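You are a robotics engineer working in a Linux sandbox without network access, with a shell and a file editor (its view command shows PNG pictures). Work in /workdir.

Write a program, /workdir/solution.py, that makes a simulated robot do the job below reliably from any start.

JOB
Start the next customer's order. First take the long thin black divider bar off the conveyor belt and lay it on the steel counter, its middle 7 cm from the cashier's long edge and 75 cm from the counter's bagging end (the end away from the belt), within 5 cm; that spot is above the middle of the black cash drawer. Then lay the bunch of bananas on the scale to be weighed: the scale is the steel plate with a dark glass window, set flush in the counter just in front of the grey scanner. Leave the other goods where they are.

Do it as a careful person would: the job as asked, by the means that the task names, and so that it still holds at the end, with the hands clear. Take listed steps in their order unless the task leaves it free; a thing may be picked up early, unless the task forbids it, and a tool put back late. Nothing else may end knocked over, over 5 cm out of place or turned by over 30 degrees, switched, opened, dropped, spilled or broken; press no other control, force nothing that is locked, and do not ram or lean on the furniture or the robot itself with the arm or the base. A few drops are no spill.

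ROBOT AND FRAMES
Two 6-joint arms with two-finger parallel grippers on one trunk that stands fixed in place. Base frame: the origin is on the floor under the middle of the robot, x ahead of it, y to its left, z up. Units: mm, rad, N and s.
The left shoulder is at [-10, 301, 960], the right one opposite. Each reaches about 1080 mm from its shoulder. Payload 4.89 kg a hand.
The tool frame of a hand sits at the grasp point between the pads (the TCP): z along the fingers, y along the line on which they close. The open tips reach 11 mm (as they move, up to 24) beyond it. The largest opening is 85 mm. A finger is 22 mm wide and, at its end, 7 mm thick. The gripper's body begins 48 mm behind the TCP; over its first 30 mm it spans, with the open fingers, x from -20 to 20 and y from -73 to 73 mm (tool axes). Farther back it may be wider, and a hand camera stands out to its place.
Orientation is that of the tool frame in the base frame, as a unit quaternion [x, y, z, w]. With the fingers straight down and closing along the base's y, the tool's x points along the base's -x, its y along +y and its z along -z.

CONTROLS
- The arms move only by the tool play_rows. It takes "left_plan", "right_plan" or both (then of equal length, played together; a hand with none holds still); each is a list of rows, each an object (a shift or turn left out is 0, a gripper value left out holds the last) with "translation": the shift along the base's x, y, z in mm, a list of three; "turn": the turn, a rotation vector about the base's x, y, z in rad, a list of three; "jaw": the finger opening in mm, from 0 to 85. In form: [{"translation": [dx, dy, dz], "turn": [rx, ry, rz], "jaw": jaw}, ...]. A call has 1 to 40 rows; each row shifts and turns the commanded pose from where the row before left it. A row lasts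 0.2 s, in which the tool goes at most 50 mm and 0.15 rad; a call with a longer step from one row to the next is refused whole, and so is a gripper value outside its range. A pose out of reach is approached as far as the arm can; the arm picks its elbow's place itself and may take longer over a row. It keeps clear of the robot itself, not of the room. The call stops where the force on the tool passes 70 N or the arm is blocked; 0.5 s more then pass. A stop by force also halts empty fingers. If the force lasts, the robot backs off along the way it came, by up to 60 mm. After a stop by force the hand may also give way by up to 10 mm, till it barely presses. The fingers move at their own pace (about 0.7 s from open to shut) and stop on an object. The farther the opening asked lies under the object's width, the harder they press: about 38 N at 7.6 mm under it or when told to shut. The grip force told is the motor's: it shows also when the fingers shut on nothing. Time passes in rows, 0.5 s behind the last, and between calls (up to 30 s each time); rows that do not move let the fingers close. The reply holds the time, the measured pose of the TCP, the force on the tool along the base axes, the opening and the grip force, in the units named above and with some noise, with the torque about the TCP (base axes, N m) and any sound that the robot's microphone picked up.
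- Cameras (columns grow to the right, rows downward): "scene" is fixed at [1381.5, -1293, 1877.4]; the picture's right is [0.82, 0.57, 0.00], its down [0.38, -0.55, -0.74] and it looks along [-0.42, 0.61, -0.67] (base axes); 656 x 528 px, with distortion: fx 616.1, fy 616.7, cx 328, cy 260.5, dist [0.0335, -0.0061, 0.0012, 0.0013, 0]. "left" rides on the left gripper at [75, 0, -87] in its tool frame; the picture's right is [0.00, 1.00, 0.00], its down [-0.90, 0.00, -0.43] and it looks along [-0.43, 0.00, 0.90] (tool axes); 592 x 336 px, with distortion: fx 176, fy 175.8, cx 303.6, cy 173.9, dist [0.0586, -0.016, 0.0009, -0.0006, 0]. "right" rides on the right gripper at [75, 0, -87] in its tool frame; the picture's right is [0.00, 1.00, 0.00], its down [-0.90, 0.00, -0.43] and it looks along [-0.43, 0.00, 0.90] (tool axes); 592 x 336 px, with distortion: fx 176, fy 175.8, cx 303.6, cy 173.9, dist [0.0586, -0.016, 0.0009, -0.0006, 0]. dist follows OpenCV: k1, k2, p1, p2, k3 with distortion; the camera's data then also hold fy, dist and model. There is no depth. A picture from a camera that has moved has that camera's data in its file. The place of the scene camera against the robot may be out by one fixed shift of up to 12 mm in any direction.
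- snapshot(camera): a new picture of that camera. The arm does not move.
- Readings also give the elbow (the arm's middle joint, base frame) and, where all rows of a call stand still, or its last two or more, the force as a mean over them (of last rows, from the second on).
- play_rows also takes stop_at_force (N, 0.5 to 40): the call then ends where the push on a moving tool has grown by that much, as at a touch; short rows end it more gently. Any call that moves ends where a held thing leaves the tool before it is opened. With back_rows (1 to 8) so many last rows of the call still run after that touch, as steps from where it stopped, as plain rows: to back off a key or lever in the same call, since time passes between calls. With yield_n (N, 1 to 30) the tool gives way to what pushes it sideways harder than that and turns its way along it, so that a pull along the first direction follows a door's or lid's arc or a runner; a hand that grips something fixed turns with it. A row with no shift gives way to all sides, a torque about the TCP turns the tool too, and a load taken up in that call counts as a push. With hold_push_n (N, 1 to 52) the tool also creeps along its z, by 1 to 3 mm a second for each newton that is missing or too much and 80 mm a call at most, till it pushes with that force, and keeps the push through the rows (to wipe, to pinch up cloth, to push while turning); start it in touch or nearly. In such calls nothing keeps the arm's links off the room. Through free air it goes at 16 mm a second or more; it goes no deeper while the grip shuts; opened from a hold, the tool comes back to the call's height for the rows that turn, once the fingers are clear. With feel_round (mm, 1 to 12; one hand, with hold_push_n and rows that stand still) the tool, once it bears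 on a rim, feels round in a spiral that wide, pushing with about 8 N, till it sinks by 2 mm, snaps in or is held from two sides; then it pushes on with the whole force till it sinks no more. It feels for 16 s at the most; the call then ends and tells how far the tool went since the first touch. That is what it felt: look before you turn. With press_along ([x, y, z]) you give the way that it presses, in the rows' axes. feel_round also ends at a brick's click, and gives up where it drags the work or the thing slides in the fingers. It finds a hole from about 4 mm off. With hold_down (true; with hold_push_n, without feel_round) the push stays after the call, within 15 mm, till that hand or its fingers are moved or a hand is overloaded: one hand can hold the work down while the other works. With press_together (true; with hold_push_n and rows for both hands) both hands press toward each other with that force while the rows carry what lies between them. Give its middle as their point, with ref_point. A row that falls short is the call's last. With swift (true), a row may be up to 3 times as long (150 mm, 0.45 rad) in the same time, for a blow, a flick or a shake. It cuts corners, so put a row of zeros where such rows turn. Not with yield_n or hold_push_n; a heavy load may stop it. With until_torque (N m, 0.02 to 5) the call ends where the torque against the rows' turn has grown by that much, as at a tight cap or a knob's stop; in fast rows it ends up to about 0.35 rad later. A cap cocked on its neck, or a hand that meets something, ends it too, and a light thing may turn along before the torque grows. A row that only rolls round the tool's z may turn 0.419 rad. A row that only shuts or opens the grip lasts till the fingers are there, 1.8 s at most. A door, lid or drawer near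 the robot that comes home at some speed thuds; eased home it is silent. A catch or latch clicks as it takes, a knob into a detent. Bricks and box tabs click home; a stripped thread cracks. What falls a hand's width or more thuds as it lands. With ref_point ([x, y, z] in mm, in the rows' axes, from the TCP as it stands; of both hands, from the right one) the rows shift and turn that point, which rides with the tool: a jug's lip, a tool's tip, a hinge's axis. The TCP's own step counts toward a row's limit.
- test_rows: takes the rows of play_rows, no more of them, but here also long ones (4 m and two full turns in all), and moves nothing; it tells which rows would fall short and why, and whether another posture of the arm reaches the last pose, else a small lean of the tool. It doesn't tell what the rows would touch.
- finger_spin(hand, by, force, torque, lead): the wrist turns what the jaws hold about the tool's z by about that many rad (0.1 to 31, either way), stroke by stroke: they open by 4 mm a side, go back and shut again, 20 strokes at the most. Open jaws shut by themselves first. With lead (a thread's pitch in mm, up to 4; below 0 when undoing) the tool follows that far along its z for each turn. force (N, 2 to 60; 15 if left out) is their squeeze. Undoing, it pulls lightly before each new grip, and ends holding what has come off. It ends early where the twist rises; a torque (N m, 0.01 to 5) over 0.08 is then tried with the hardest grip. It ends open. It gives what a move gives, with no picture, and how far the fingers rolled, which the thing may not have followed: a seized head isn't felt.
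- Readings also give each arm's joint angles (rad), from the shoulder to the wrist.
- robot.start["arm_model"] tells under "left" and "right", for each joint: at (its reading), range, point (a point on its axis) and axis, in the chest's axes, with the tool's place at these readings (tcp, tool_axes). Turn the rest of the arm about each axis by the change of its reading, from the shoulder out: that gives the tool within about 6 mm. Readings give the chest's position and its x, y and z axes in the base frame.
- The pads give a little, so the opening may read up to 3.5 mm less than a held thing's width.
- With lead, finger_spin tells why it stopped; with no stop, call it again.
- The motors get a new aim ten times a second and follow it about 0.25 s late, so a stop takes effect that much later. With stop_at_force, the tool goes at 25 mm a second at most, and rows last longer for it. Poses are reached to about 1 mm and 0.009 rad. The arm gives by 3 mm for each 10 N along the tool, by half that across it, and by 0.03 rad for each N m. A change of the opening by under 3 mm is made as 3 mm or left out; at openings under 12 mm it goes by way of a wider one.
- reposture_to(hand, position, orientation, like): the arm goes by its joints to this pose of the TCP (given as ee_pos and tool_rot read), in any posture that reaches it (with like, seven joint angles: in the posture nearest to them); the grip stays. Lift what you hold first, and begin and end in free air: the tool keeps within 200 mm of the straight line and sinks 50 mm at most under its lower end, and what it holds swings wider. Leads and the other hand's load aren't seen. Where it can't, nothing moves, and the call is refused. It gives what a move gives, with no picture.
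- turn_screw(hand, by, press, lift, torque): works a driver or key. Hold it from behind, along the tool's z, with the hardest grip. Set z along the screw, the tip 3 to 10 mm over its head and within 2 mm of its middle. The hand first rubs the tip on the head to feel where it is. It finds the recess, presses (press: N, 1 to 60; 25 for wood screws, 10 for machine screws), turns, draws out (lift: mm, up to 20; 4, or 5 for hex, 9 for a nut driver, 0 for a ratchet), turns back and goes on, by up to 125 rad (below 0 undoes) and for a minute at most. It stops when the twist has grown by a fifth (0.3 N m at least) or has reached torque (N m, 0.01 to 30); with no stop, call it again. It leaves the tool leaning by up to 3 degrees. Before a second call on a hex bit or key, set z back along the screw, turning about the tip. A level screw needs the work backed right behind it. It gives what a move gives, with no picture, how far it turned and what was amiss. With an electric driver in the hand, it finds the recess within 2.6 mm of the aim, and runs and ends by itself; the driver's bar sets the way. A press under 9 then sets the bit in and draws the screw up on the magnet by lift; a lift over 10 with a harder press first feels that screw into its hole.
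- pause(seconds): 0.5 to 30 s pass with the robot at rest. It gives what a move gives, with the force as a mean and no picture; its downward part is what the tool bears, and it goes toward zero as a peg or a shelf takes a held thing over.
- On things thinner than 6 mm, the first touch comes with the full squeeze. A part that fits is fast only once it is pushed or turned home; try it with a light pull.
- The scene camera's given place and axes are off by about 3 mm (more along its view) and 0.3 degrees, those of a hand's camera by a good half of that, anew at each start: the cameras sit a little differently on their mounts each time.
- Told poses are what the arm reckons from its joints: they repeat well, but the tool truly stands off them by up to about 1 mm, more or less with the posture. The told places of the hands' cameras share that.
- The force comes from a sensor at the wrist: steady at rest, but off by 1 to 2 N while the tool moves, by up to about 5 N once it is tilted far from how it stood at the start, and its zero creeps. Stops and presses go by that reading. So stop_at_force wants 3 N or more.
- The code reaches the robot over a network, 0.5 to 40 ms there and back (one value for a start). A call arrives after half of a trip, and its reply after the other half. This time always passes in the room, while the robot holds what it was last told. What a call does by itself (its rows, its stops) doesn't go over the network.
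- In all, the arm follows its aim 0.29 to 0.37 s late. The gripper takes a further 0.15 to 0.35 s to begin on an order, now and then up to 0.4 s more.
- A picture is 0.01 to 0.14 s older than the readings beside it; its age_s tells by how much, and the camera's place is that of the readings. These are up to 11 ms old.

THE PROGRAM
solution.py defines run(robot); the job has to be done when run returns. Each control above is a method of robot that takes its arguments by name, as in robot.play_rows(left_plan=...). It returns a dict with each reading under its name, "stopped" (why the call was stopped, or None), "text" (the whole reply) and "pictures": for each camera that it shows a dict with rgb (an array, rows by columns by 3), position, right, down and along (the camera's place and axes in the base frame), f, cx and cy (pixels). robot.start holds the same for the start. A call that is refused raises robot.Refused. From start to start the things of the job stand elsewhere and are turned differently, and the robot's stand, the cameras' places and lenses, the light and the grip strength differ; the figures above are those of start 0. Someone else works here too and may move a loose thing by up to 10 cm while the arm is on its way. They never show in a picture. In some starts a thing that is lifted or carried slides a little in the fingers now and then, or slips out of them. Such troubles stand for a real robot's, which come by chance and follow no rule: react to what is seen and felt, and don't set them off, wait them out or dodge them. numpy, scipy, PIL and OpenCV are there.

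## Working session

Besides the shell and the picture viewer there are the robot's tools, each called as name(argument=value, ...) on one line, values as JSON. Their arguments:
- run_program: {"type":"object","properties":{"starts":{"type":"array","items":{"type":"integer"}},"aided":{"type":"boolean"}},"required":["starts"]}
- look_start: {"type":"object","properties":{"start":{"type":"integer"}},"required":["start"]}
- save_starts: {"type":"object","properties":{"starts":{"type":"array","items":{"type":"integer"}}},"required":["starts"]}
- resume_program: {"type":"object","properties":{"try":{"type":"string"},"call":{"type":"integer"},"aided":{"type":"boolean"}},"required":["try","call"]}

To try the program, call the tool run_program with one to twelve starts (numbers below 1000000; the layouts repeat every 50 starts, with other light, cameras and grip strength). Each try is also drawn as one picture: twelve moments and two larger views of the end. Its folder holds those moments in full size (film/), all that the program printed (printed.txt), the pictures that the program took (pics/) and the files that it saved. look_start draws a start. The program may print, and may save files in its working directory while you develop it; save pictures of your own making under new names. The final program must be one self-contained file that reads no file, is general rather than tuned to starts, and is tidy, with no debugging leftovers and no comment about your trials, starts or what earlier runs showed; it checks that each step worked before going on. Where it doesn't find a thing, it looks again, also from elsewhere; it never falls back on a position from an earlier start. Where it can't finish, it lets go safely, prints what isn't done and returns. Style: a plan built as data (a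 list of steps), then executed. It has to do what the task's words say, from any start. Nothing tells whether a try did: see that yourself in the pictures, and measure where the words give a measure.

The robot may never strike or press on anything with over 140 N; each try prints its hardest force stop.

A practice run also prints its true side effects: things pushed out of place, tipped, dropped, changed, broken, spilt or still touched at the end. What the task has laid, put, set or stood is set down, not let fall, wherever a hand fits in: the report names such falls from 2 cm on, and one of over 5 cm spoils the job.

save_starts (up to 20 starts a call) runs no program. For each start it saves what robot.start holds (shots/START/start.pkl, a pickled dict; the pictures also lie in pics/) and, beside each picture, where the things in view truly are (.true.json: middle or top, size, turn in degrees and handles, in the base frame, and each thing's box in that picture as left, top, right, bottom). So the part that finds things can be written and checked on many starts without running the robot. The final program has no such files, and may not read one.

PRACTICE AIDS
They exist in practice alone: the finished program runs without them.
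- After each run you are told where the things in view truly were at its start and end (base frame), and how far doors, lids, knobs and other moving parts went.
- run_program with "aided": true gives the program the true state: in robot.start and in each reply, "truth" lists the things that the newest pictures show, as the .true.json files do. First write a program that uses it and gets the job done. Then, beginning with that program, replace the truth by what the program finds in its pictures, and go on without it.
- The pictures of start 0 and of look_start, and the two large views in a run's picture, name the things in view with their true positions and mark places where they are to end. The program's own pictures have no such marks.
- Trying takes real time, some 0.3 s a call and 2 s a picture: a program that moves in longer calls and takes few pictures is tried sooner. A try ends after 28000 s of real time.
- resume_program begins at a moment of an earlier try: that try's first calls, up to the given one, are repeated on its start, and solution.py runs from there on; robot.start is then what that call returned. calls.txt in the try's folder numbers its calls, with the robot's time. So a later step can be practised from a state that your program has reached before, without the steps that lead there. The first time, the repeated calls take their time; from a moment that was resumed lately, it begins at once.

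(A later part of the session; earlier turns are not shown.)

run_program(starts=[31000,41102,51205,61307,71410,81523,91626,101738,111843,121949])

```text
start 31000: the program ran to its end; ended at 133 s after 73 calls; force stops 0; side effects: none; picture: runs/029_start31000/film.png
truly, at the start (base frame, mm): lane divider bar middle [1088.0, -643.0, 884.0], turned 162.0 degrees; front strip top [585.0, -50.0, 870.0], turned -90.0 degrees; bunch of bananas middle [648.0, -257.0, 903.0], turned -77.0 degrees; scale top [910.0, -467.0, 870.0], turned -90.0 degrees; belt switch middle [471.0, -468.0, 764.0], turned to -12.0 degrees (shut -12.0, open 12.0); lane light switch middle [471.0, -554.0, 766.0], turned to 12.0 degrees (shut -12.0, open 12.0); cash drawer middle [577.0, -44.0, 752.0], slid to 0.0 (shut 0.0, open 310.0); till power switch middle [471.0, -382.0, 766.0], turned to 12.0 degrees (shut -12.0, open 12.0); crumpled receipt middle [621.0, -750.0, 885.0], turned -90.0 degrees; grey bank card middle [765.0, -160.0, 870.0], turned -96.0 degrees; baked beans can middle [850.0, 130.0, 925.0], turned -90.0 degrees; tomato soup can middle [870.0, 40.0, 920.0], turned -65.0 degrees
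truly, at the end (base frame, mm): lane divider bar middle [526.0, -45.0, 884.0], turned 90.0 degrees; front strip top [585.0, -50.0, 870.0], turned -90.0 degrees; bunch of bananas middle [924.0, -472.0, 903.0], turned -153.0 degrees; scale top [910.0, -467.0, 870.0], turned -90.0 degrees; grey bank card middle [765.0, -160.0, 870.0], turned -96.0 degrees; cash drawer middle [577.0, -44.0, 752.0], slid to 0.0 (shut 0.0, open 310.0); tomato soup can middle [870.0, 40.0, 920.0], turned -65.0 degrees; baked beans can middle [850.0, 130.0, 925.0], turned -90.0 degrees; tomato soup can middle [900.0, -60.0, 920.0], turned -110.0 degrees; sweet corn can middle [890.0, -160.0, 925.0], turned -85.0 degrees
truly, parts that move: belt switch turns from -12 (shut) to 12 (open) degrees: -12 at the start, -12 to -12 on the way, -12 at the end; lane light switch turns from -12 (shut) to 12 (open) degrees: 12 at the start, 12 to 12 on the way, 12 at the end; cash drawer slides from 0 (shut) to 310 (open) mm: 0 at the start, 0 to 0 on the way, 0 at the end; till power switch turns from -12 (shut) to 12 (open) degrees: 12 at the start, 12 to 12 on the way, 12 at the end; scale platter slides from 0 (shut) to 8 (open) mm: 0 at the start, 0 to 0.3 on the way, 0.3 at the end; number zero key slides from 0 (shut) to 3 (open) mm: -0 at the start, -0 to -0 on the way, -0 at the end; number one key slides from 0 (shut) to 3 (open) mm: -0 at the start, -0 to -0 on the way, -0 at the end; double zero key slides from 0 (shut) to 3 (open) mm: -0 at the start, -0 to -0 on the way, -0 at the end
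done: measure the counter
done: find the scale
done: lay the divider bar on the counter
done: lay the bananas on the scale
done: see that the bar is still in its place

start 41102: the program ran to its end; ended at 137 s after 71 calls; force stops 0; side effects: none; picture: runs/029_start41102/film.png
truly, at the start (base frame, mm): lane divider bar middle [988.0, -593.0, 884.0], turned 162.0 degrees; front strip top [485.0, 0.0, 870.0], turned -90.0 degrees; bunch of bananas middle [542.0, -204.0, 903.0], turned -107.0 degrees; scale top [810.0, -417.0, 870.0], turned -90.0 degrees; crumpled receipt middle [521.0, -700.0, 885.0], turned -90.0 degrees; grey bank card middle [665.0, -110.0, 870.0], turned -96.0 degrees; scale platter middle [816.0, -418.0, 864.0], slid to 0.0 (shut 0.0, open 8.0); sweet corn can middle [790.0, -110.0, 925.0], turned -85.0 degrees; tomato soup can middle [770.0, 90.0, 920.0], turned -65.0 degrees; tomato soup can middle [800.0, -10.0, 920.0], turned -110.0 degrees; blue gift card middle [705.0, -245.0, 870.0], turned -70.0 degrees; baked beans can middle [750.0, 180.0, 925.0], turned -90.0 degrees
truly, at the end (base frame, mm): lane divider bar middle [425.0, 13.0, 884.0], turned 90.0 degrees; front strip top [485.0, 0.0, 870.0], turned -90.0 degrees; bunch of bananas middle [825.0, -421.0, 903.0], turned -153.0 degrees; scale top [810.0, -417.0, 870.0], turned -90.0 degrees; grey bank card middle [665.0, -110.0, 870.0], turned -96.0 degrees; cash drawer middle [477.0, 6.0, 752.0], slid to 0.0 (shut 0.0, open 310.0); tomato soup can middle [770.0, 90.0, 920.0], turned -65.0 degrees; baked beans can middle [750.0, 180.0, 925.0], turned -90.0 degrees; tomato soup can middle [800.0, -10.0, 920.0], turned -110.0 degrees;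 sweet corn can middle [790.0, -110.0, 925.0], turned -85.0 degrees
truly, parts that move: scale platter slides from 0 (shut) to 8 (open) mm: 0 at the start, 0 to 0.3 on the way, 0.3 at the end; lane light switch turns from -12 (shut) to 12 (open) degrees: 12 at the start, 12 to 12 on the way, 12 at the end; belt switch turns from -12 (shut) to 12 (open) degrees: -12 at the start, -12 to -12 on the way, -12 at the end; number zero key slides from 0 (shut) to 3 (open) mm: -0 at the start, -0 to -0 on the way, -0 at the end; number one key slides from 0 (shut) to 3 (open) mm: -0 at the start, -0 to -0 on the way, -0 at the end; cash drawer slides from 0 (shut) to 310 (open) mm: 0 at the start, 0 to 0 on the way, 0 at the end; double zero key slides from 0 (shut) to 3 (open) mm: -0 at the start, -0 to -0 on the way, -0 at the end; number two key slides from 0 (shut) to 3 (open) mm: -0 at the start, -0 to -0 on the way, -0 at the end
done: measure the counter
done: find the scale
done: lay the divider bar on the counter
done: lay the bananas on the scale
done: see that the bar is still in its place

start 51205: the program ran to its end; ended at 141 s after 74 calls; force stops 0; side effects: none; picture: runs/029_start51205/film.png
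truly, at the start (base frame, mm): lane divider bar middle [1088.0, -643.0, 884.0], turned 162.0 degrees; front strip top [585.0, -50.0, 870.0], turned -90.0 degrees; bunch of bananas middle [658.0, -238.0, 903.0], turned 97.0 degrees; scale top [910.0, -467.0, 870.0], turned -90.0 degrees; crumpled receipt middle [621.0, -750.0, 885.0], turned -90.0 degrees; belt switch middle [471.0, -468.0, 764.0], turned to -12.0 degrees (shut -12.0, open 12.0); lane light switch middle [471.0, -554.0, 766.0], turned to 12.0 degrees (shut -12.0, open 12.0); cash drawer middle [577.0, -44.0, 752.0], slid to 0.0 (shut 0.0, open 310.0); till power switch middle [471.0, -382.0, 766.0], turned to 12.0 degrees (shut -12.0, open 12.0); grey bank card middle [765.0, -160.0, 870.0], turned -96.0 degrees
truly, at the end (base frame, mm): lane divider bar middle [532.0, -42.0, 884.0], turned 90.0 degrees; front strip top [585.0, -50.0, 870.0], turned -90.0 degrees; bunch of bananas middle [922.0, -474.0, 903.0], turned 148.0 degrees; scale top [910.0, -467.0, 870.0], turned -90.0 degrees; grey bank card middle [765.0, -160.0, 870.0], turned -96.0 degrees; cash drawer middle [577.0, -44.0, 752.0], slid to 0.0 (shut 0.0, open 310.0); tomato soup can middle [870.0, 40.0, 920.0], turned -65.0 degrees; baked beans can middle [850.0, 130.0, 925.0], turned -90.0 degrees; tomato soup can middle [900.0, -60.0, 920.0], turned -110.0 degrees; sweet corn can middle [890.0, -160.0, 925.0], turned -85.0 degrees
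truly, parts that move: belt switch turns from -12 (shut) to 12 (open) degrees: -12 at the start, -12 to -12 on the way, -12 at the end; lane light switch turns from -12 (shut) to 12 (open) degrees: 12 at the start, 12 to 12 on the way, 12 at the end; cash drawer slides from 0 (shut) to 310 (open) mm: 0 at the start, 0 to 0 on the way, 0 at the end; till power switch turns from -12 (shut) to 12 (open) degrees: 12 at the start, 12 to 12 on the way, 12 at the end; scale platter slides from 0 (shut) to 8 (open) mm: 0 at the start, 0 to 0.3 on the way, 0.3 at the end; number zero key slides from 0 (shut) to 3 (open) mm: -0 at the start, -0 to -0 on the way, -0 at the end; number one key slides from 0 (shut) to 3 (open) mm: -0 at the start, -0 to -0 on the way, -0 at the end; double zero key slides from 0 (shut) to 3 (open) mm: -0 at the start, -0 to -0 on the way, -0 at the end
done: measure the counter
done: find the scale
done: lay the divider bar on the counter
done: lay the bananas on the scale
done: see that the bar is still in its place

start 61307: the program ran to its end; ended at 150 s after 81 calls; force stops 0; side effects: none; picture: runs/029_start61307/film.png
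truly, at the start (base frame, mm): lane divider bar middle [988.0, -593.0, 884.0], turned 162.0 degrees; front strip top [485.0, 0.0, 870.0], turned -90.0 degrees; bunch of bananas middle [543.0, -201.0, 903.0], turned 74.0 degrees; scale top [810.0, -417.0, 870.0], turned -90.0 degrees; crumpled receipt middle [521.0, -700.0, 885.0], turned -90.0 degrees; scale platter middle [816.0, -418.0, 864.0], slid to 0.0 (shut 0.0, open 8.0); grey bank card middle [665.0, -110.0, 870.0], turned -96.0 degrees; tomato soup can middle [770.0, 90.0, 920.0], turned -65.0 degrees; baked beans can middle [750.0, 180.0, 925.0], turned -90.0 degrees; blue gift card middle [705.0, -245.0, 870.0], turned -70.0 degrees; tomato soup can middle [800.0, -10.0, 920.0], turned -110.0 degrees; sweet corn can middle [790.0, -110.0, 925.0], turned -85.0 degrees
truly, at the end (base frame, mm): lane divider bar middle [431.0, 9.0, 884.0], turned 91.0 degrees; front strip top [485.0, 0.0, 870.0], turned -90.0 degrees; bunch of bananas middle [818.0, -423.0, 903.0], turned 149.0 degrees; scale top [810.0, -417.0, 870.0], turned -90.0 degrees; grey bank card middle [665.0, -110.0, 870.0], turned -96.0 degrees; cash drawer middle [477.0, 6.0, 752.0], slid to 0.0 (shut 0.0, open 310.0); tomato soup can middle [770.0, 90.0, 920.0], turned -65.0 degrees; baked beans can middle [750.0, 180.0, 925.0], turned -90.0 degrees; tomato soup can middle [800.0, -10.0, 920.0], turned -110.0 degrees; sweet corn can middle [790.0, -110.0, 925.0], turned -85.0 degrees
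truly, parts that move: scale platter slides from 0 (shut) to 8 (open) mm: 0 at the start, 0 to 0.3 on the way, 0.3 at the end; lane light switch turns from -12 (shut) to 12 (open) degrees: 12 at the start, 12 to 12 on the way, 12 at the end; belt switch turns from -12 (shut) to 12 (open) degrees: -12 at the start, -12 to -12 on the way, -12 at the end; number zero key slides from 0 (shut) to 3 (open) mm: -0 at the start, -0 to -0 on the way, -0 at the end; number one key slides from 0 (shut) to 3 (open) mm: -0 at the start, -0 to -0 on the way, -0 at the end; number four key slides from 0 (shut) to 3 (open) mm: -0 at the start, -0 to -0 on the way, -0 at the end; cash drawer slides from 0 (shut) to 310 (open) mm: 0 at the start, 0 to 0 on the way, 0 at the end; double zero key slides from 0 (shut) to 3 (open) mm: -0 at the start, -0 to -0 on the way, -0 at the end
done: measure the counter
done: find the scale
done: lay the divider bar on the counter
lay the bananas on the scale: it no longer lies where it was seen
done: lay the bananas on the scale
done: see that the bar is still in its place

start 71410: the program ran to its end; ended at 148 s after 81 calls; force stops 0; side effects: none; picture: runs/029_start71410/film.png
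truly, at the start (base frame, mm): lane divider bar middle [1038.0, -643.0, 884.0], turned 162.0 degrees; front strip top [535.0, -50.0, 870.0], turned -90.0 degrees; bunch of bananas middle [592.0, -237.0, 903.0], turned 72.0 degrees; scale top [860.0, -467.0, 870.0], turned -90.0 degrees; grey bank card middle [715.0, -160.0, 870.0], turned -96.0 degrees; tomato soup can middle [820.0, 40.0, 920.0], turned -65.0 degrees; baked beans can middle [800.0, 130.0, 925.0], turned -90.0 degrees; tomato soup can middle [850.0, -60.0, 920.0], turned -110.0 degrees; sweet corn can middle [840.0, -160.0, 925.0], turned -85.0 degrees; blue gift card middle [755.0, -295.0, 870.0], turned -70.0 degrees; crumpled receipt middle [571.0, -750.0, 885.0], turned -90.0 degrees; macaroni box middle [950.0, 70.0, 960.0], turned -82.0 degrees; twenty dollar bill middle [715.0, 300.0, 870.0], its own corners [[677.0, 376.0, 870.0], [688.0, 220.0, 870.0], [753.0, 224.0, 870.0], [742.0, 380.0, 870.0]], 100% lying open; raisin box middle [970.0, -60.0, 935.0], turned -96.0 degrees; fifty dollar bill middle [798.0, 285.0, 870.0], its own corners [[769.0, 365.0, 870.0], [761.0, 209.0, 870.0], [827.0, 205.0, 870.0], [835.0, 361.0, 870.0]], 100% lying open
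truly, at the end (base frame, mm): lane divider bar middle [474.0, -43.0, 884.0], turned 90.0 degrees; front strip top [535.0, -50.0, 870.0], turned -90.0 degrees; bunch of bananas middle [878.0, -474.0, 903.0], turned 148.0 degrees; scale top [860.0, -467.0, 870.0], turned -90.0 degrees; grey bank card middle [715.0, -160.0, 870.0], turned -96.0 degrees; cash drawer middle [527.0, -44.0, 752.0], slid to 0.0 (shut 0.0, open 310.0); tomato soup can middle [820.0, 40.0, 920.0], turned -65.0 degrees; baked beans can middle [800.0, 130.0, 925.0], turned -90.0 degrees; tomato soup can middle [850.0, -60.0, 920.0], turned -110.0 degrees; sweet corn can middle [840.0, -160.0, 925.0], turned -85.0 degrees
truly, parts that move: belt switch turns from -12 (shut) to 12 (open) degrees: -12 at the start, -12 to -12 on the way, -12 at the end; till power switch turns from -12 (shut) to 12 (open) degrees: 12 at the start, 12 to 12 on the way, 12 at the end; lane light switch turns from -12 (shut) to 12 (open) degrees: 12 at the start, 12 to 12 on the way, 12 at the end; scale platter slides from 0 (shut) to 8 (open) mm: 0 at the start, 0 to 0.3 on the way, 0.3 at the end; cash drawer slides from 0 (shut) to 310 (open) mm: 0 at the start, 0 to 0 on the way, 0 at the end; number zero key slides from 0 (shut) to 3 (open) mm: -0 at the start, -0 to -0 on the way, -0 at the end; enter key slides from 0 (shut) to 3 (open) mm: -0 at the start, -0 to -0 on the way, -0 at the end; number seven key slides from 0 (shut) to 3 (open) mm: -0 at the start, -0 to -0 on the way, -0 at the end
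done: measure the counter
done: find the scale
done: lay the divider bar on the counter
lay the bananas on the scale: it no longer lies where it was seen
done: lay the bananas on the scale
done: see that the bar is still in its place

start 81523: the program ran to its end; ended at 132 s after 71 calls; force stops 0; side effects: none; picture: runs/029_start81523/film.png
truly, at the start (base frame, mm): lane divider bar middle [1038.0, -593.0, 884.0], turned 162.0 degrees; front strip top [535.0, 0.0, 870.0], turned -90.0 degrees; bunch of bananas middle [617.0, -227.0, 903.0], turned -6.0 degrees; scale top [860.0, -417.0, 870.0], turned -90.0 degrees; crumpled receipt middle [571.0, -700.0, 885.0], turned -90.0 degrees; grey bank card middle [715.0, -110.0, 870.0], turned -96.0 degrees; cash drawer middle [527.0, 6.0, 752.0], slid to 0.0 (shut 0.0, open 310.0); tomato soup can middle [820.0, 90.0, 920.0], turned -65.0 degrees; ink pad middle [335.0, -790.0, 878.0], turned 0.0 degrees; sweet corn can middle [840.0, -110.0, 925.0], turned -85.0 degrees; tomato soup can middle [850.0, -10.0, 920.0], turned -110.0 degrees; baked beans can middle [800.0, 180.0, 925.0], turned -90.0 degrees; blue gift card middle [755.0, -245.0, 870.0], turned -70.0 degrees
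truly, at the end (base frame, mm): lane divider bar middle [476.0, 7.0, 884.0], turned 90.0 degrees; front strip top [535.0, 0.0, 870.0], turned -90.0 degrees; bunch of bananas middle [876.0, -417.0, 903.0], turned -152.0 degrees; scale top [860.0, -417.0, 870.0], turned -90.0 degrees; grey bank card middle [715.0, -110.0, 870.0], turned -96.0 degrees; cash drawer middle [527.0, 6.0, 752.0], slid to 0.0 (shut 0.0, open 310.0); tomato soup can middle [820.0, 90.0, 920.0], turned -65.0 degrees; baked beans can middle [800.0, 180.0, 925.0], turned -90.0 degrees; tomato soup can middle [850.0, -10.0, 920.0], turned -110.0 degrees; sweet corn can middle [840.0, -110.0, 925.0], turned -85.0 degrees
truly, parts that move: cash drawer slides from 0 (shut) to 310 (open) mm: 0 at the start, 0 to 0 on the way, 0 at the end; lane light switch turns from -12 (shut) to 12 (open) degrees: 12 at the start, 12 to 12 on the way, 12 at the end; belt switch turns from -12 (shut) to 12 (open) degrees: -12 at the start, -12 to -12 on the way, -12 at the end; till power switch turns from -12 (shut) to 12 (open) degrees: 12 at the start, 12 to 12 on the way, 12 at the end; scale platter slides from 0 (shut) to 8 (open) mm: 0 at the start, 0 to 0.3 on the way, 0.3 at the end; number zero key slides from 0 (shut) to 3 (open) mm: -0 at the start, -0 to -0 on the way, -0 at the end; number one key slides from 0 (shut) to 3 (open) mm: -0 at the start, -0 to -0 on the way, -0 at the end; double zero key slides from 0 (shut) to 3 (open) mm: -0 at the start, -0 to -0 on the way, -0 at the end
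done: measure the counter
done: find the scale
done: lay the divider bar on the counter
done: lay the bananas on the scale
done: see that the bar is still in its place

start 91626: the program ran to its end; ended at 187 s after 114 calls; force stops 0; side effects: none; picture: runs/029_start91626/film.png
truly, at the start (base frame, mm): lane divider bar middle [1038.0, -593.0, 884.0], turned 162.0 degrees; front strip top [535.0, 0.0, 870.0], turned -90.0 degrees; bunch of bananas middle [607.0, -227.0, 903.0], turned 178.0 degrees; scale top [860.0, -417.0, 870.0], turned -90.0 degrees; crumpled receipt middle [571.0, -700.0, 885.0], turned -90.0 degrees; blue gift card middle [755.0, -245.0, 870.0], turned -70.0 degrees; grey bank card middle [715.0, -110.0, 870.0], turned -96.0 degrees; cash drawer middle [527.0, 6.0, 752.0], slid to 0.0 (shut 0.0, open 310.0); tomato soup can middle [820.0, 90.0, 920.0], turned -65.0 degrees; baked beans can middle [800.0, 180.0, 925.0], turned -90.0 degrees; scale platter middle [866.0, -417.0, 864.0], slid to 0.0 (shut 0.0, open 8.0); ink pad middle [335.0, -790.0, 878.0], turned 0.0 degrees; tomato soup can middle [850.0, -10.0, 920.0], turned -110.0 degrees
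truly, at the end (base frame, mm): lane divider bar middle [477.0, 2.0, 884.0], turned 90.0 degrees; front strip top [535.0, 0.0, 870.0], turned -90.0 degrees; bunch of bananas middle [870.0, -422.0, 903.0], turned 178.0 degrees; scale top [860.0, -417.0, 870.0], turned -90.0 degrees; grey bank card middle [715.0, -110.0, 870.0], turned -96.0 degrees; cash drawer middle [527.0, 6.0, 752.0], slid to 0.0 (shut 0.0, open 310.0); tomato soup can middle [820.0, 90.0, 920.0], turned -65.0 degrees; baked beans can middle [800.0, 180.0, 925.0], turned -90.0 degrees; tomato soup can middle [850.0, -10.0, 920.0], turned -110.0 degrees; sweet corn can middle [840.0, -110.0, 925.0], turned -85.0 degrees
truly, parts that move: cash drawer slides from 0 (shut) to 310 (open) mm: 0 at the start, 0 to 0 on the way, 0 at the end; scale platter slides from 0 (shut) to 8 (open) mm: 0 at the start, 0 to 0.3 on the way, 0.3 at the end; lane light switch turns from -12 (shut) to 12 (open) degrees: 12 at the start, 12 to 12 on the way, 12 at the end; belt switch turns from -12 (shut) to 12 (open) degrees: -12 at the start, -12 to -12 on the way, -12 at the end; till power switch turns from -12 (shut) to 12 (open) degrees: 12 at the start, 12 to 12 on the way, 12 at the end; number zero key slides from 0 (shut) to 3 (open) mm: -0 at the start, -0 to -0 on the way, -0 at the end; number one key slides from 0 (shut) to 3 (open) mm: -0 at the start, -0 to -0 on the way, -0 at the end; number four key slides from 0 (shut) to 3 (open) mm: -0 at the start, -0 to -0 on the way, -0 at the end
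done: measure the counter
done: find the scale
lay the divider bar on the counter: it slipped out of the fingers
done: lay the divider bar on the counter
lay the bananas on the scale: it slipped as the fingers closed
done: lay the bananas on the scale
done: see that the bar is still in its place

start 101738: the program ran to its end; ended at 256 s after 158 calls; force stops 0; side effects: none; picture: runs/029_start101738/film.png
truly, at the start (base frame, mm): lane divider bar middle [988.0, -593.0, 884.0], turned 162.0 degrees; front strip top [485.0, 0.0, 870.0], turned -90.0 degrees; bunch of bananas middle [560.0, -210.0, 903.0], turned -90.0 degrees; scale top [810.0, -417.0, 870.0], turned -90.0 degrees; crumpled receipt middle [521.0, -700.0, 885.0], turned -90.0 degrees; grey bank card middle [665.0, -110.0, 870.0], turned -96.0 degrees; tomato soup can middle [770.0, 90.0, 920.0], turned -65.0 degrees; baked beans can middle [750.0, 180.0, 925.0], turned -90.0 degrees; tomato soup can middle [800.0, -10.0, 920.0], turned -110.0 degrees; sweet corn can middle [790.0, -110.0, 925.0], turned -85.0 degrees; blue gift card middle [705.0, -245.0, 870.0], turned -70.0 degrees; twenty dollar bill middle [665.0, 350.0, 870.0], its own corners [[627.0, 425.0, 870.0], [638.0, 270.0, 870.0], [703.0, 274.0, 870.0], [693.0, 430.0, 870.0]], 100% lying open; scale platter middle [816.0, -418.0, 864.0], slid to 0.0 (shut 0.0, open 8.0)
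truly, at the end (base frame, mm): lane divider bar middle [427.0, 3.0, 884.0], turned 90.0 degrees; front strip top [485.0, 0.0, 870.0], turned -90.0 degrees; bunch of bananas middle [822.0, -418.0, 903.0], turned -152.0 degrees; scale top [810.0, -417.0, 870.0], turned -90.0 degrees; grey bank card middle [665.0, -110.0, 870.0], turned -96.0 degrees; cash drawer middle [477.0, 6.0, 752.0], slid to 0.0 (shut 0.0, open 310.0); tomato soup can middle [770.0, 90.0, 920.0], turned -65.0 degrees; baked beans can middle [750.0, 180.0, 925.0], turned -90.0 degrees; tomato soup can middle [800.0, -10.0, 920.0], turned -110.0 degrees; sweet corn can middle [790.0, -110.0, 925.0], turned -85.0 degrees
truly, parts that move: scale platter slides from 0 (shut) to 8 (open) mm: 0 at the start, 0 to 0.3 on the way, 0.3 at the end; lane light switch turns from -12 (shut) to 12 (open) degrees: 12 at the start, 12 to 12 on the way, 12 at the end; belt switch turns from -12 (shut) to 12 (open) degrees: -12 at the start, -12 to -12 on the way, -12 at the end; till power switch turns from -12 (shut) to 12 (open) degrees: 12 at the start, 12 to 12 on the way, 12 at the end; number zero key slides from 0 (shut) to 3 (open) mm: -0 at the start, -0 to -0 on the way, -0 at the end; number one key slides from 0 (shut) to 3 (open) mm: -0 at the start, -0 to -0 on the way, -0 at the end; number four key slides from 0 (shut) to 3 (open) mm: -0 at the start, -0 to -0 on the way, -0 at the end; cash drawer slides from 0 (shut) to 310 (open) mm: 0 at the start, 0 to 0 on the way, 0 at the end
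done: measure the counter
done: find the scale
lay the divider bar on the counter: stopped in row 7 (right hand): the held thing left the tool; the commanded pose is now the measured one
done: lay the divider bar on the counter
lay the bananas on the scale: it slipped as the fingers closed
lay the bananas on the scale: it slipped as the fingers closed
lay the bananas on the scale: it slipped as the fingers closed
done: lay the bananas on the scale
done: see that the bar is still in its place

start 111843: the program ran to its end; ended at 193 s after 108 calls; force stops 0; side effects: none; picture: runs/029_start111843/film.png
truly, at the start (base frame, mm): lane divider bar middle [1038.0, -593.0, 884.0], turned 162.0 degrees; front strip top [535.0, 0.0, 870.0], turned -90.0 degrees; bunch of bananas middle [610.0, -210.0, 903.0], turned -90.0 degrees; scale top [860.0, -417.0, 870.0], turned -90.0 degrees; crumpled receipt middle [571.0, -700.0, 885.0], turned -90.0 degrees; grey bank card middle [715.0, -110.0, 870.0], turned -96.0 degrees; ink pad middle [335.0, -790.0, 878.0], turned 0.0 degrees; cash drawer middle [527.0, 6.0, 752.0], slid to 0.0 (shut 0.0, open 310.0); tomato soup can middle [820.0, 90.0, 920.0], turned -65.0 degrees
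truly, at the end (base frame, mm): lane divider bar middle [472.0, 4.0, 884.0], turned 90.0 degrees; front strip top [535.0, 0.0, 870.0], turned -90.0 degrees; bunch of bananas middle [871.0, -419.0, 903.0], turned -154.0 degrees; scale top [860.0, -417.0, 870.0], turned -90.0 degrees; grey bank card middle [715.0, -110.0, 870.0], turned -96.0 degrees; cash drawer middle [527.0, 6.0, 752.0], slid to 0.0 (shut 0.0, open 310.0); tomato soup can middle [820.0, 90.0, 920.0], turned -65.0 degrees; baked beans can middle [800.0, 180.0, 925.0], turned -90.0 degrees; tomato soup can middle [850.0, -10.0, 920.0], turned -110.0 degrees; sweet corn can middle [840.0, -110.0, 925.0], turned -85.0 degrees
truly, parts that move: cash drawer slides from 0 (shut) to 310 (open) mm: 0 at the start, 0 to 0 on the way, 0 at the end; lane light switch turns from -12 (shut) to 12 (open) degrees: 12 at the start, 12 to 12 on the way, 12 at the end; belt switch turns from -12 (shut) to 12 (open) degrees: -12 at the start, -12 to -12 on the way, -12 at the end; till power switch turns from -12 (shut) to 12 (open) degrees: 12 at the start, 12 to 12 on the way, 12 at the end; scale platter slides from 0 (shut) to 8 (open) mm: 0 at the start, 0 to 0.3 on the way, 0.3 at the end; number zero key slides from 0 (shut) to 3 (open) mm: -0 at the start, -0 to -0 on the way, -0 at the end; number one key slides from 0 (shut) to 3 (open) mm: -0 at the start, -0 to -0 on the way, -0 at the end; double zero key slides from 0 (shut) to 3 (open) mm: -0 at the start, -0 to -0 on the way, -0 at the end
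done: measure the counter
done: find the scale
done: lay the divider bar on the counter
lay the bananas on the scale: stopped in row 11 (right hand): the held thing left the tool; the commanded pose is now the measured one
done: lay the bananas on the scale
done: see that the bar is still in its place

start 121949: the program ran to its end; ended at 250 s after 149 calls; force stops 0; side effects: none; picture: runs/029_start121949/film.png
truly, at the start (base frame, mm): lane divider bar middle [1038.0, -593.0, 884.0], turned 162.0 degrees; front strip top [535.0, 0.0, 870.0], turned -90.0 degrees; bunch of bananas middle [610.0, -210.0, 903.0], turned -90.0 degrees; scale top [860.0, -417.0, 870.0], turned -90.0 degrees; grey bank card middle [715.0, -110.0, 870.0], turned -96.0 degrees; crumpled receipt middle [571.0, -700.0, 885.0], turned -90.0 degrees; cash drawer middle [527.0, 6.0, 752.0], slid to 0.0 (shut 0.0, open 310.0); tomato soup can middle [820.0, 90.0, 920.0], turned -65.0 degrees; sweet corn can middle [840.0, -110.0, 925.0], turned -85.0 degrees; tomato soup can middle [850.0, -10.0, 920.0], turned -110.0 degrees; blue gift card middle [755.0, -245.0, 870.0], turned -70.0 degrees; ink pad middle [335.0, -790.0, 878.0], turned 0.0 degrees; baked beans can middle [800.0, 180.0, 925.0], turned -90.0 degrees
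truly, at the end (base frame, mm): lane divider bar middle [478.0, 12.0, 884.0], turned 90.0 degrees; front strip top [535.0, 0.0, 870.0], turned -90.0 degrees; bunch of bananas middle [872.0, -418.0, 903.0], turned -153.0 degrees; scale top [860.0, -417.0, 870.0], turned -90.0 degrees; grey bank card middle [715.0, -110.0, 870.0], turned -96.0 degrees; cash drawer middle [527.0, 6.0, 752.0], slid to 0.0 (shut 0.0, open 310.0); tomato soup can middle [820.0, 90.0, 920.0], turned -65.0 degrees; baked beans can middle [800.0, 180.0, 925.0], turned -90.0 degrees; tomato soup can middle [850.0, -10.0, 920.0], turned -110.0 degrees; sweet corn can middle [840.0, -110.0, 925.0], turned -85.0 degrees
truly, parts that move: cash drawer slides from 0 (shut) to 310 (open) mm: 0 at the start, 0 to 0 on the way, 0 at the end; lane light switch turns from -12 (shut) to 12 (open) degrees: 12 at the start, 12 to 12 on the way, 12 at the end; belt switch turns from -12 (shut) to 12 (open) degrees: -12 at the start, -12 to -12 on the way, -12 at the end; till power switch turns from -12 (shut) to 12 (open) degrees: 12 at the start, 12 to 12 on the way, 12 at the end; scale platter slides from 0 (shut) to 8 (open) mm: 0 at the start, 0 to 0.3 on the way, 0.3 at the end; number zero key slides from 0 (shut) to 3 (open) mm: -0 at the start, -0 to -0 on the way, -0 at the end; number one key slides from 0 (shut) to 3 (open) mm: -0 at the start, -0 to -0 on the way, -0 at the end; number four key slides from 0 (shut) to 3 (open) mm: -0 at the start, -0 to -0 on the way, -0 at the end
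done: measure the counter
done: find the scale
lay the divider bar on the counter: stopped in row 6 (right hand): the held thing left the tool; the commanded pose is now the measured one
done: lay the divider bar on the counter
lay the bananas on the scale: stopped in row 8 (right hand): the held thing left the tool; the commanded pose is now the measured one
lay the bananas on the scale: it slipped as the fingers closed
done: lay the bananas on the scale
done: see that the bar is still in its place
```

```bash
cd /workdir && md5sum solution.py && python3 -m py_compile solution.py && echo compiled && wc -l solution.py && ls -d runs/029_* && ls runs/029_*121949* | head -20
```

```text
a2770eac8def840238dbaec6b51c1ac8  solution.py
compiled
817 solution.py
runs/029_start101738
runs/029_start111843
runs/029_start121949
runs/029_start31000
runs/029_start41102
runs/029_start51205
runs/029_start61307
runs/029_start71410
runs/029_start81523
runs/029_start91626
calls.txt
film
film.png
pics
printed.txt
solution.py
```

View /workdir/runs/029_start121949/film.png

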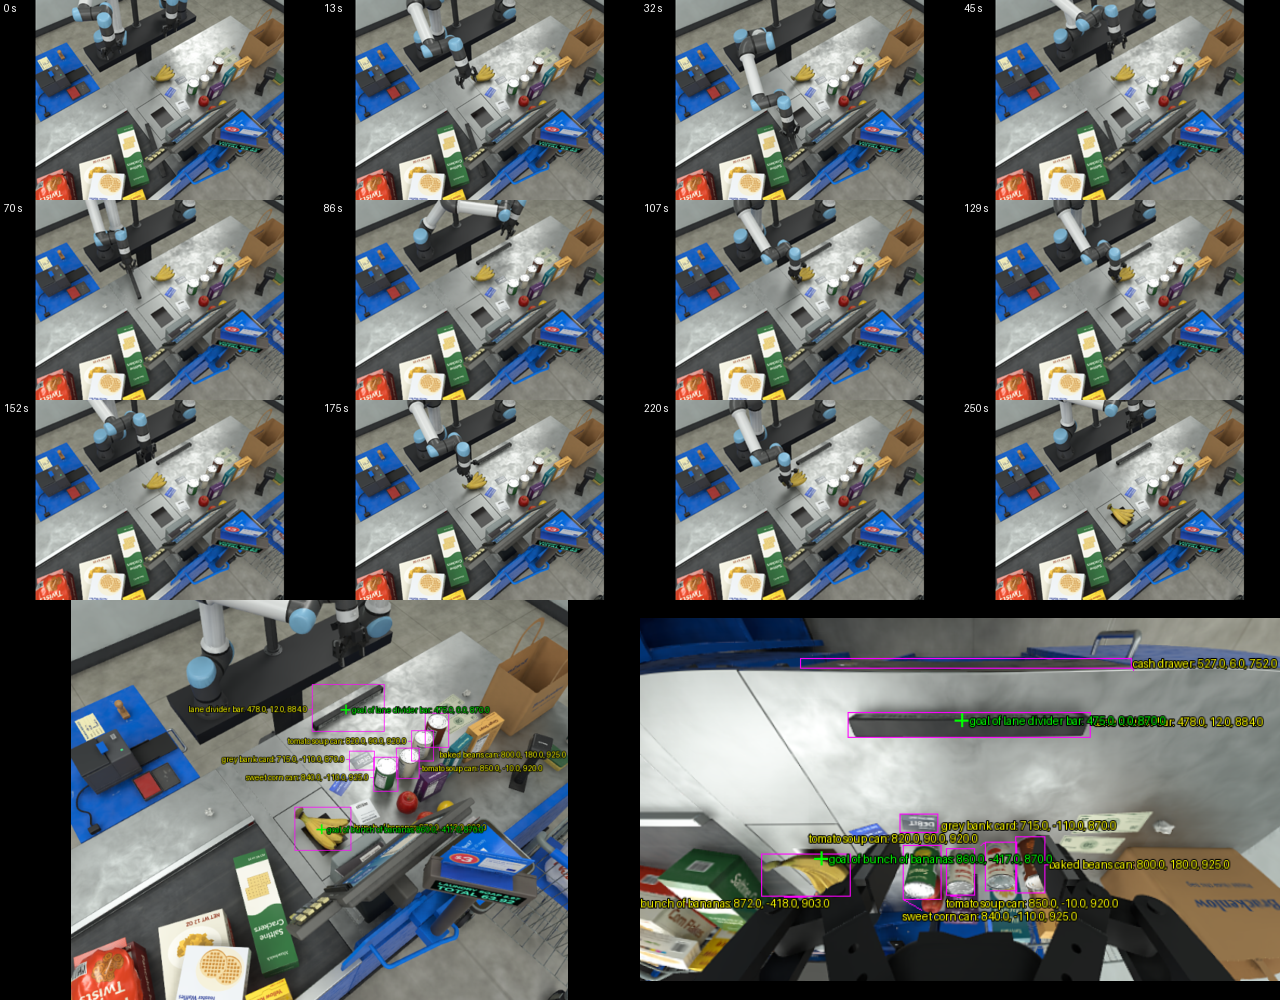

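```bash
cd /workdir && md5sum solution.py runs/029_*/solution.py && for d in runs/029_*; do echo "== $d"; cat $d/printed.txt; done
```

```text
a2770eac8def840238dbaec6b51c1ac8  solution.py
a2770eac8def840238dbaec6b51c1ac8  runs/029_start101738/solution.py
a2770eac8def840238dbaec6b51c1ac8  runs/029_start111843/solution.py
a2770eac8def840238dbaec6b51c1ac8  runs/029_start121949/solution.py
a2770eac8def840238dbaec6b51c1ac8  runs/029_start31000/solution.py
a2770eac8def840238dbaec6b51c1ac8  runs/029_start41102/solution.py
a2770eac8def840238dbaec6b51c1ac8  runs/029_start51205/solution.py
a2770eac8def840238dbaec6b51c1ac8  runs/029_start61307/solution.py
a2770eac8def840238dbaec6b51c1ac8  runs/029_start71410/solution.py
a2770eac8def840238dbaec6b51c1ac8  runs/029_start81523/solution.py
a2770eac8def840238dbaec6b51c1ac8  runs/029_start91626/solution.py
== runs/029_start101738
done: measure the counter
done: find the scale
lay the divider bar on the counter: stopped in row 7 (right hand): the held thing left the tool; the commanded pose is now the measured one
done: lay the divider bar on the counter
lay the bananas on the scale: it slipped as the fingers closed
lay the bananas on the scale: it slipped as the fingers closed
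lay the bananas on the scale: it slipped as the fingers closed
done: lay the bananas on the scale
done: see that the bar is still in its place
== runs/029_start111843
done: measure the counter
done: find the scale
done: lay the divider bar on the counter
lay the bananas on the scale: stopped in row 11 (right hand): the held thing left the tool; the commanded pose is now the measured one
done: lay the bananas on the scale
done: see that the bar is still in its place
== runs/029_start121949
done: measure the counter
done: find the scale
lay the divider bar on the counter: stopped in row 6 (right hand): the held thing left the tool; the commanded pose is now the measured one
done: lay the divider bar on the counter
lay the bananas on the scale: stopped in row 8 (right hand): the held thing left the tool; the commanded pose is now the measured one
lay the bananas on the scale: it slipped as the fingers closed
done: lay the bananas on the scale
done: see that the bar is still in its place
== runs/029_start31000
done: measure the counter
done: find the scale
done: lay the divider bar on the counter
done: lay the bananas on the scale
done: see that the bar is still in its place
== runs/029_start41102
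done: measure the counter
done: find the scale
done: lay the divider bar on the counter
done: lay the bananas on the scale
done: see that the bar is still in its place
== runs/029_start51205
done: measure the counter
done: find the scale
done: lay the divider bar on the counter
done: lay the bananas on the scale
done: see that the bar is still in its place
== runs/029_start61307
done: measure the counter
done: find the scale
done: lay the divider bar on the counter
lay the bananas on the scale: it no longer lies where it was seen
done: lay the bananas on the scale
done: see that the bar is still in its place
== runs/029_start71410
done: measure the counter
done: find the scale
done: lay the divider bar on the counter
lay the bananas on the scale: it no longer lies where it was seen
done: lay the bananas on the scale
done: see that the bar is still in its place
== runs/029_start81523
done: measure the counter
done: find the scale
done: lay the divider bar on the counter
done: lay the bananas on the scale
done: see that the bar is still in its place
== runs/029_start91626
done: measure the counter
done: find the scale
lay the divider bar on the counter: it slipped out of the fingers
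done: lay the divider bar on the counter
lay the bananas on the scale: it slipped as the fingers closed
done: lay the bananas on the scale
done: see that the bar is still in its place
```

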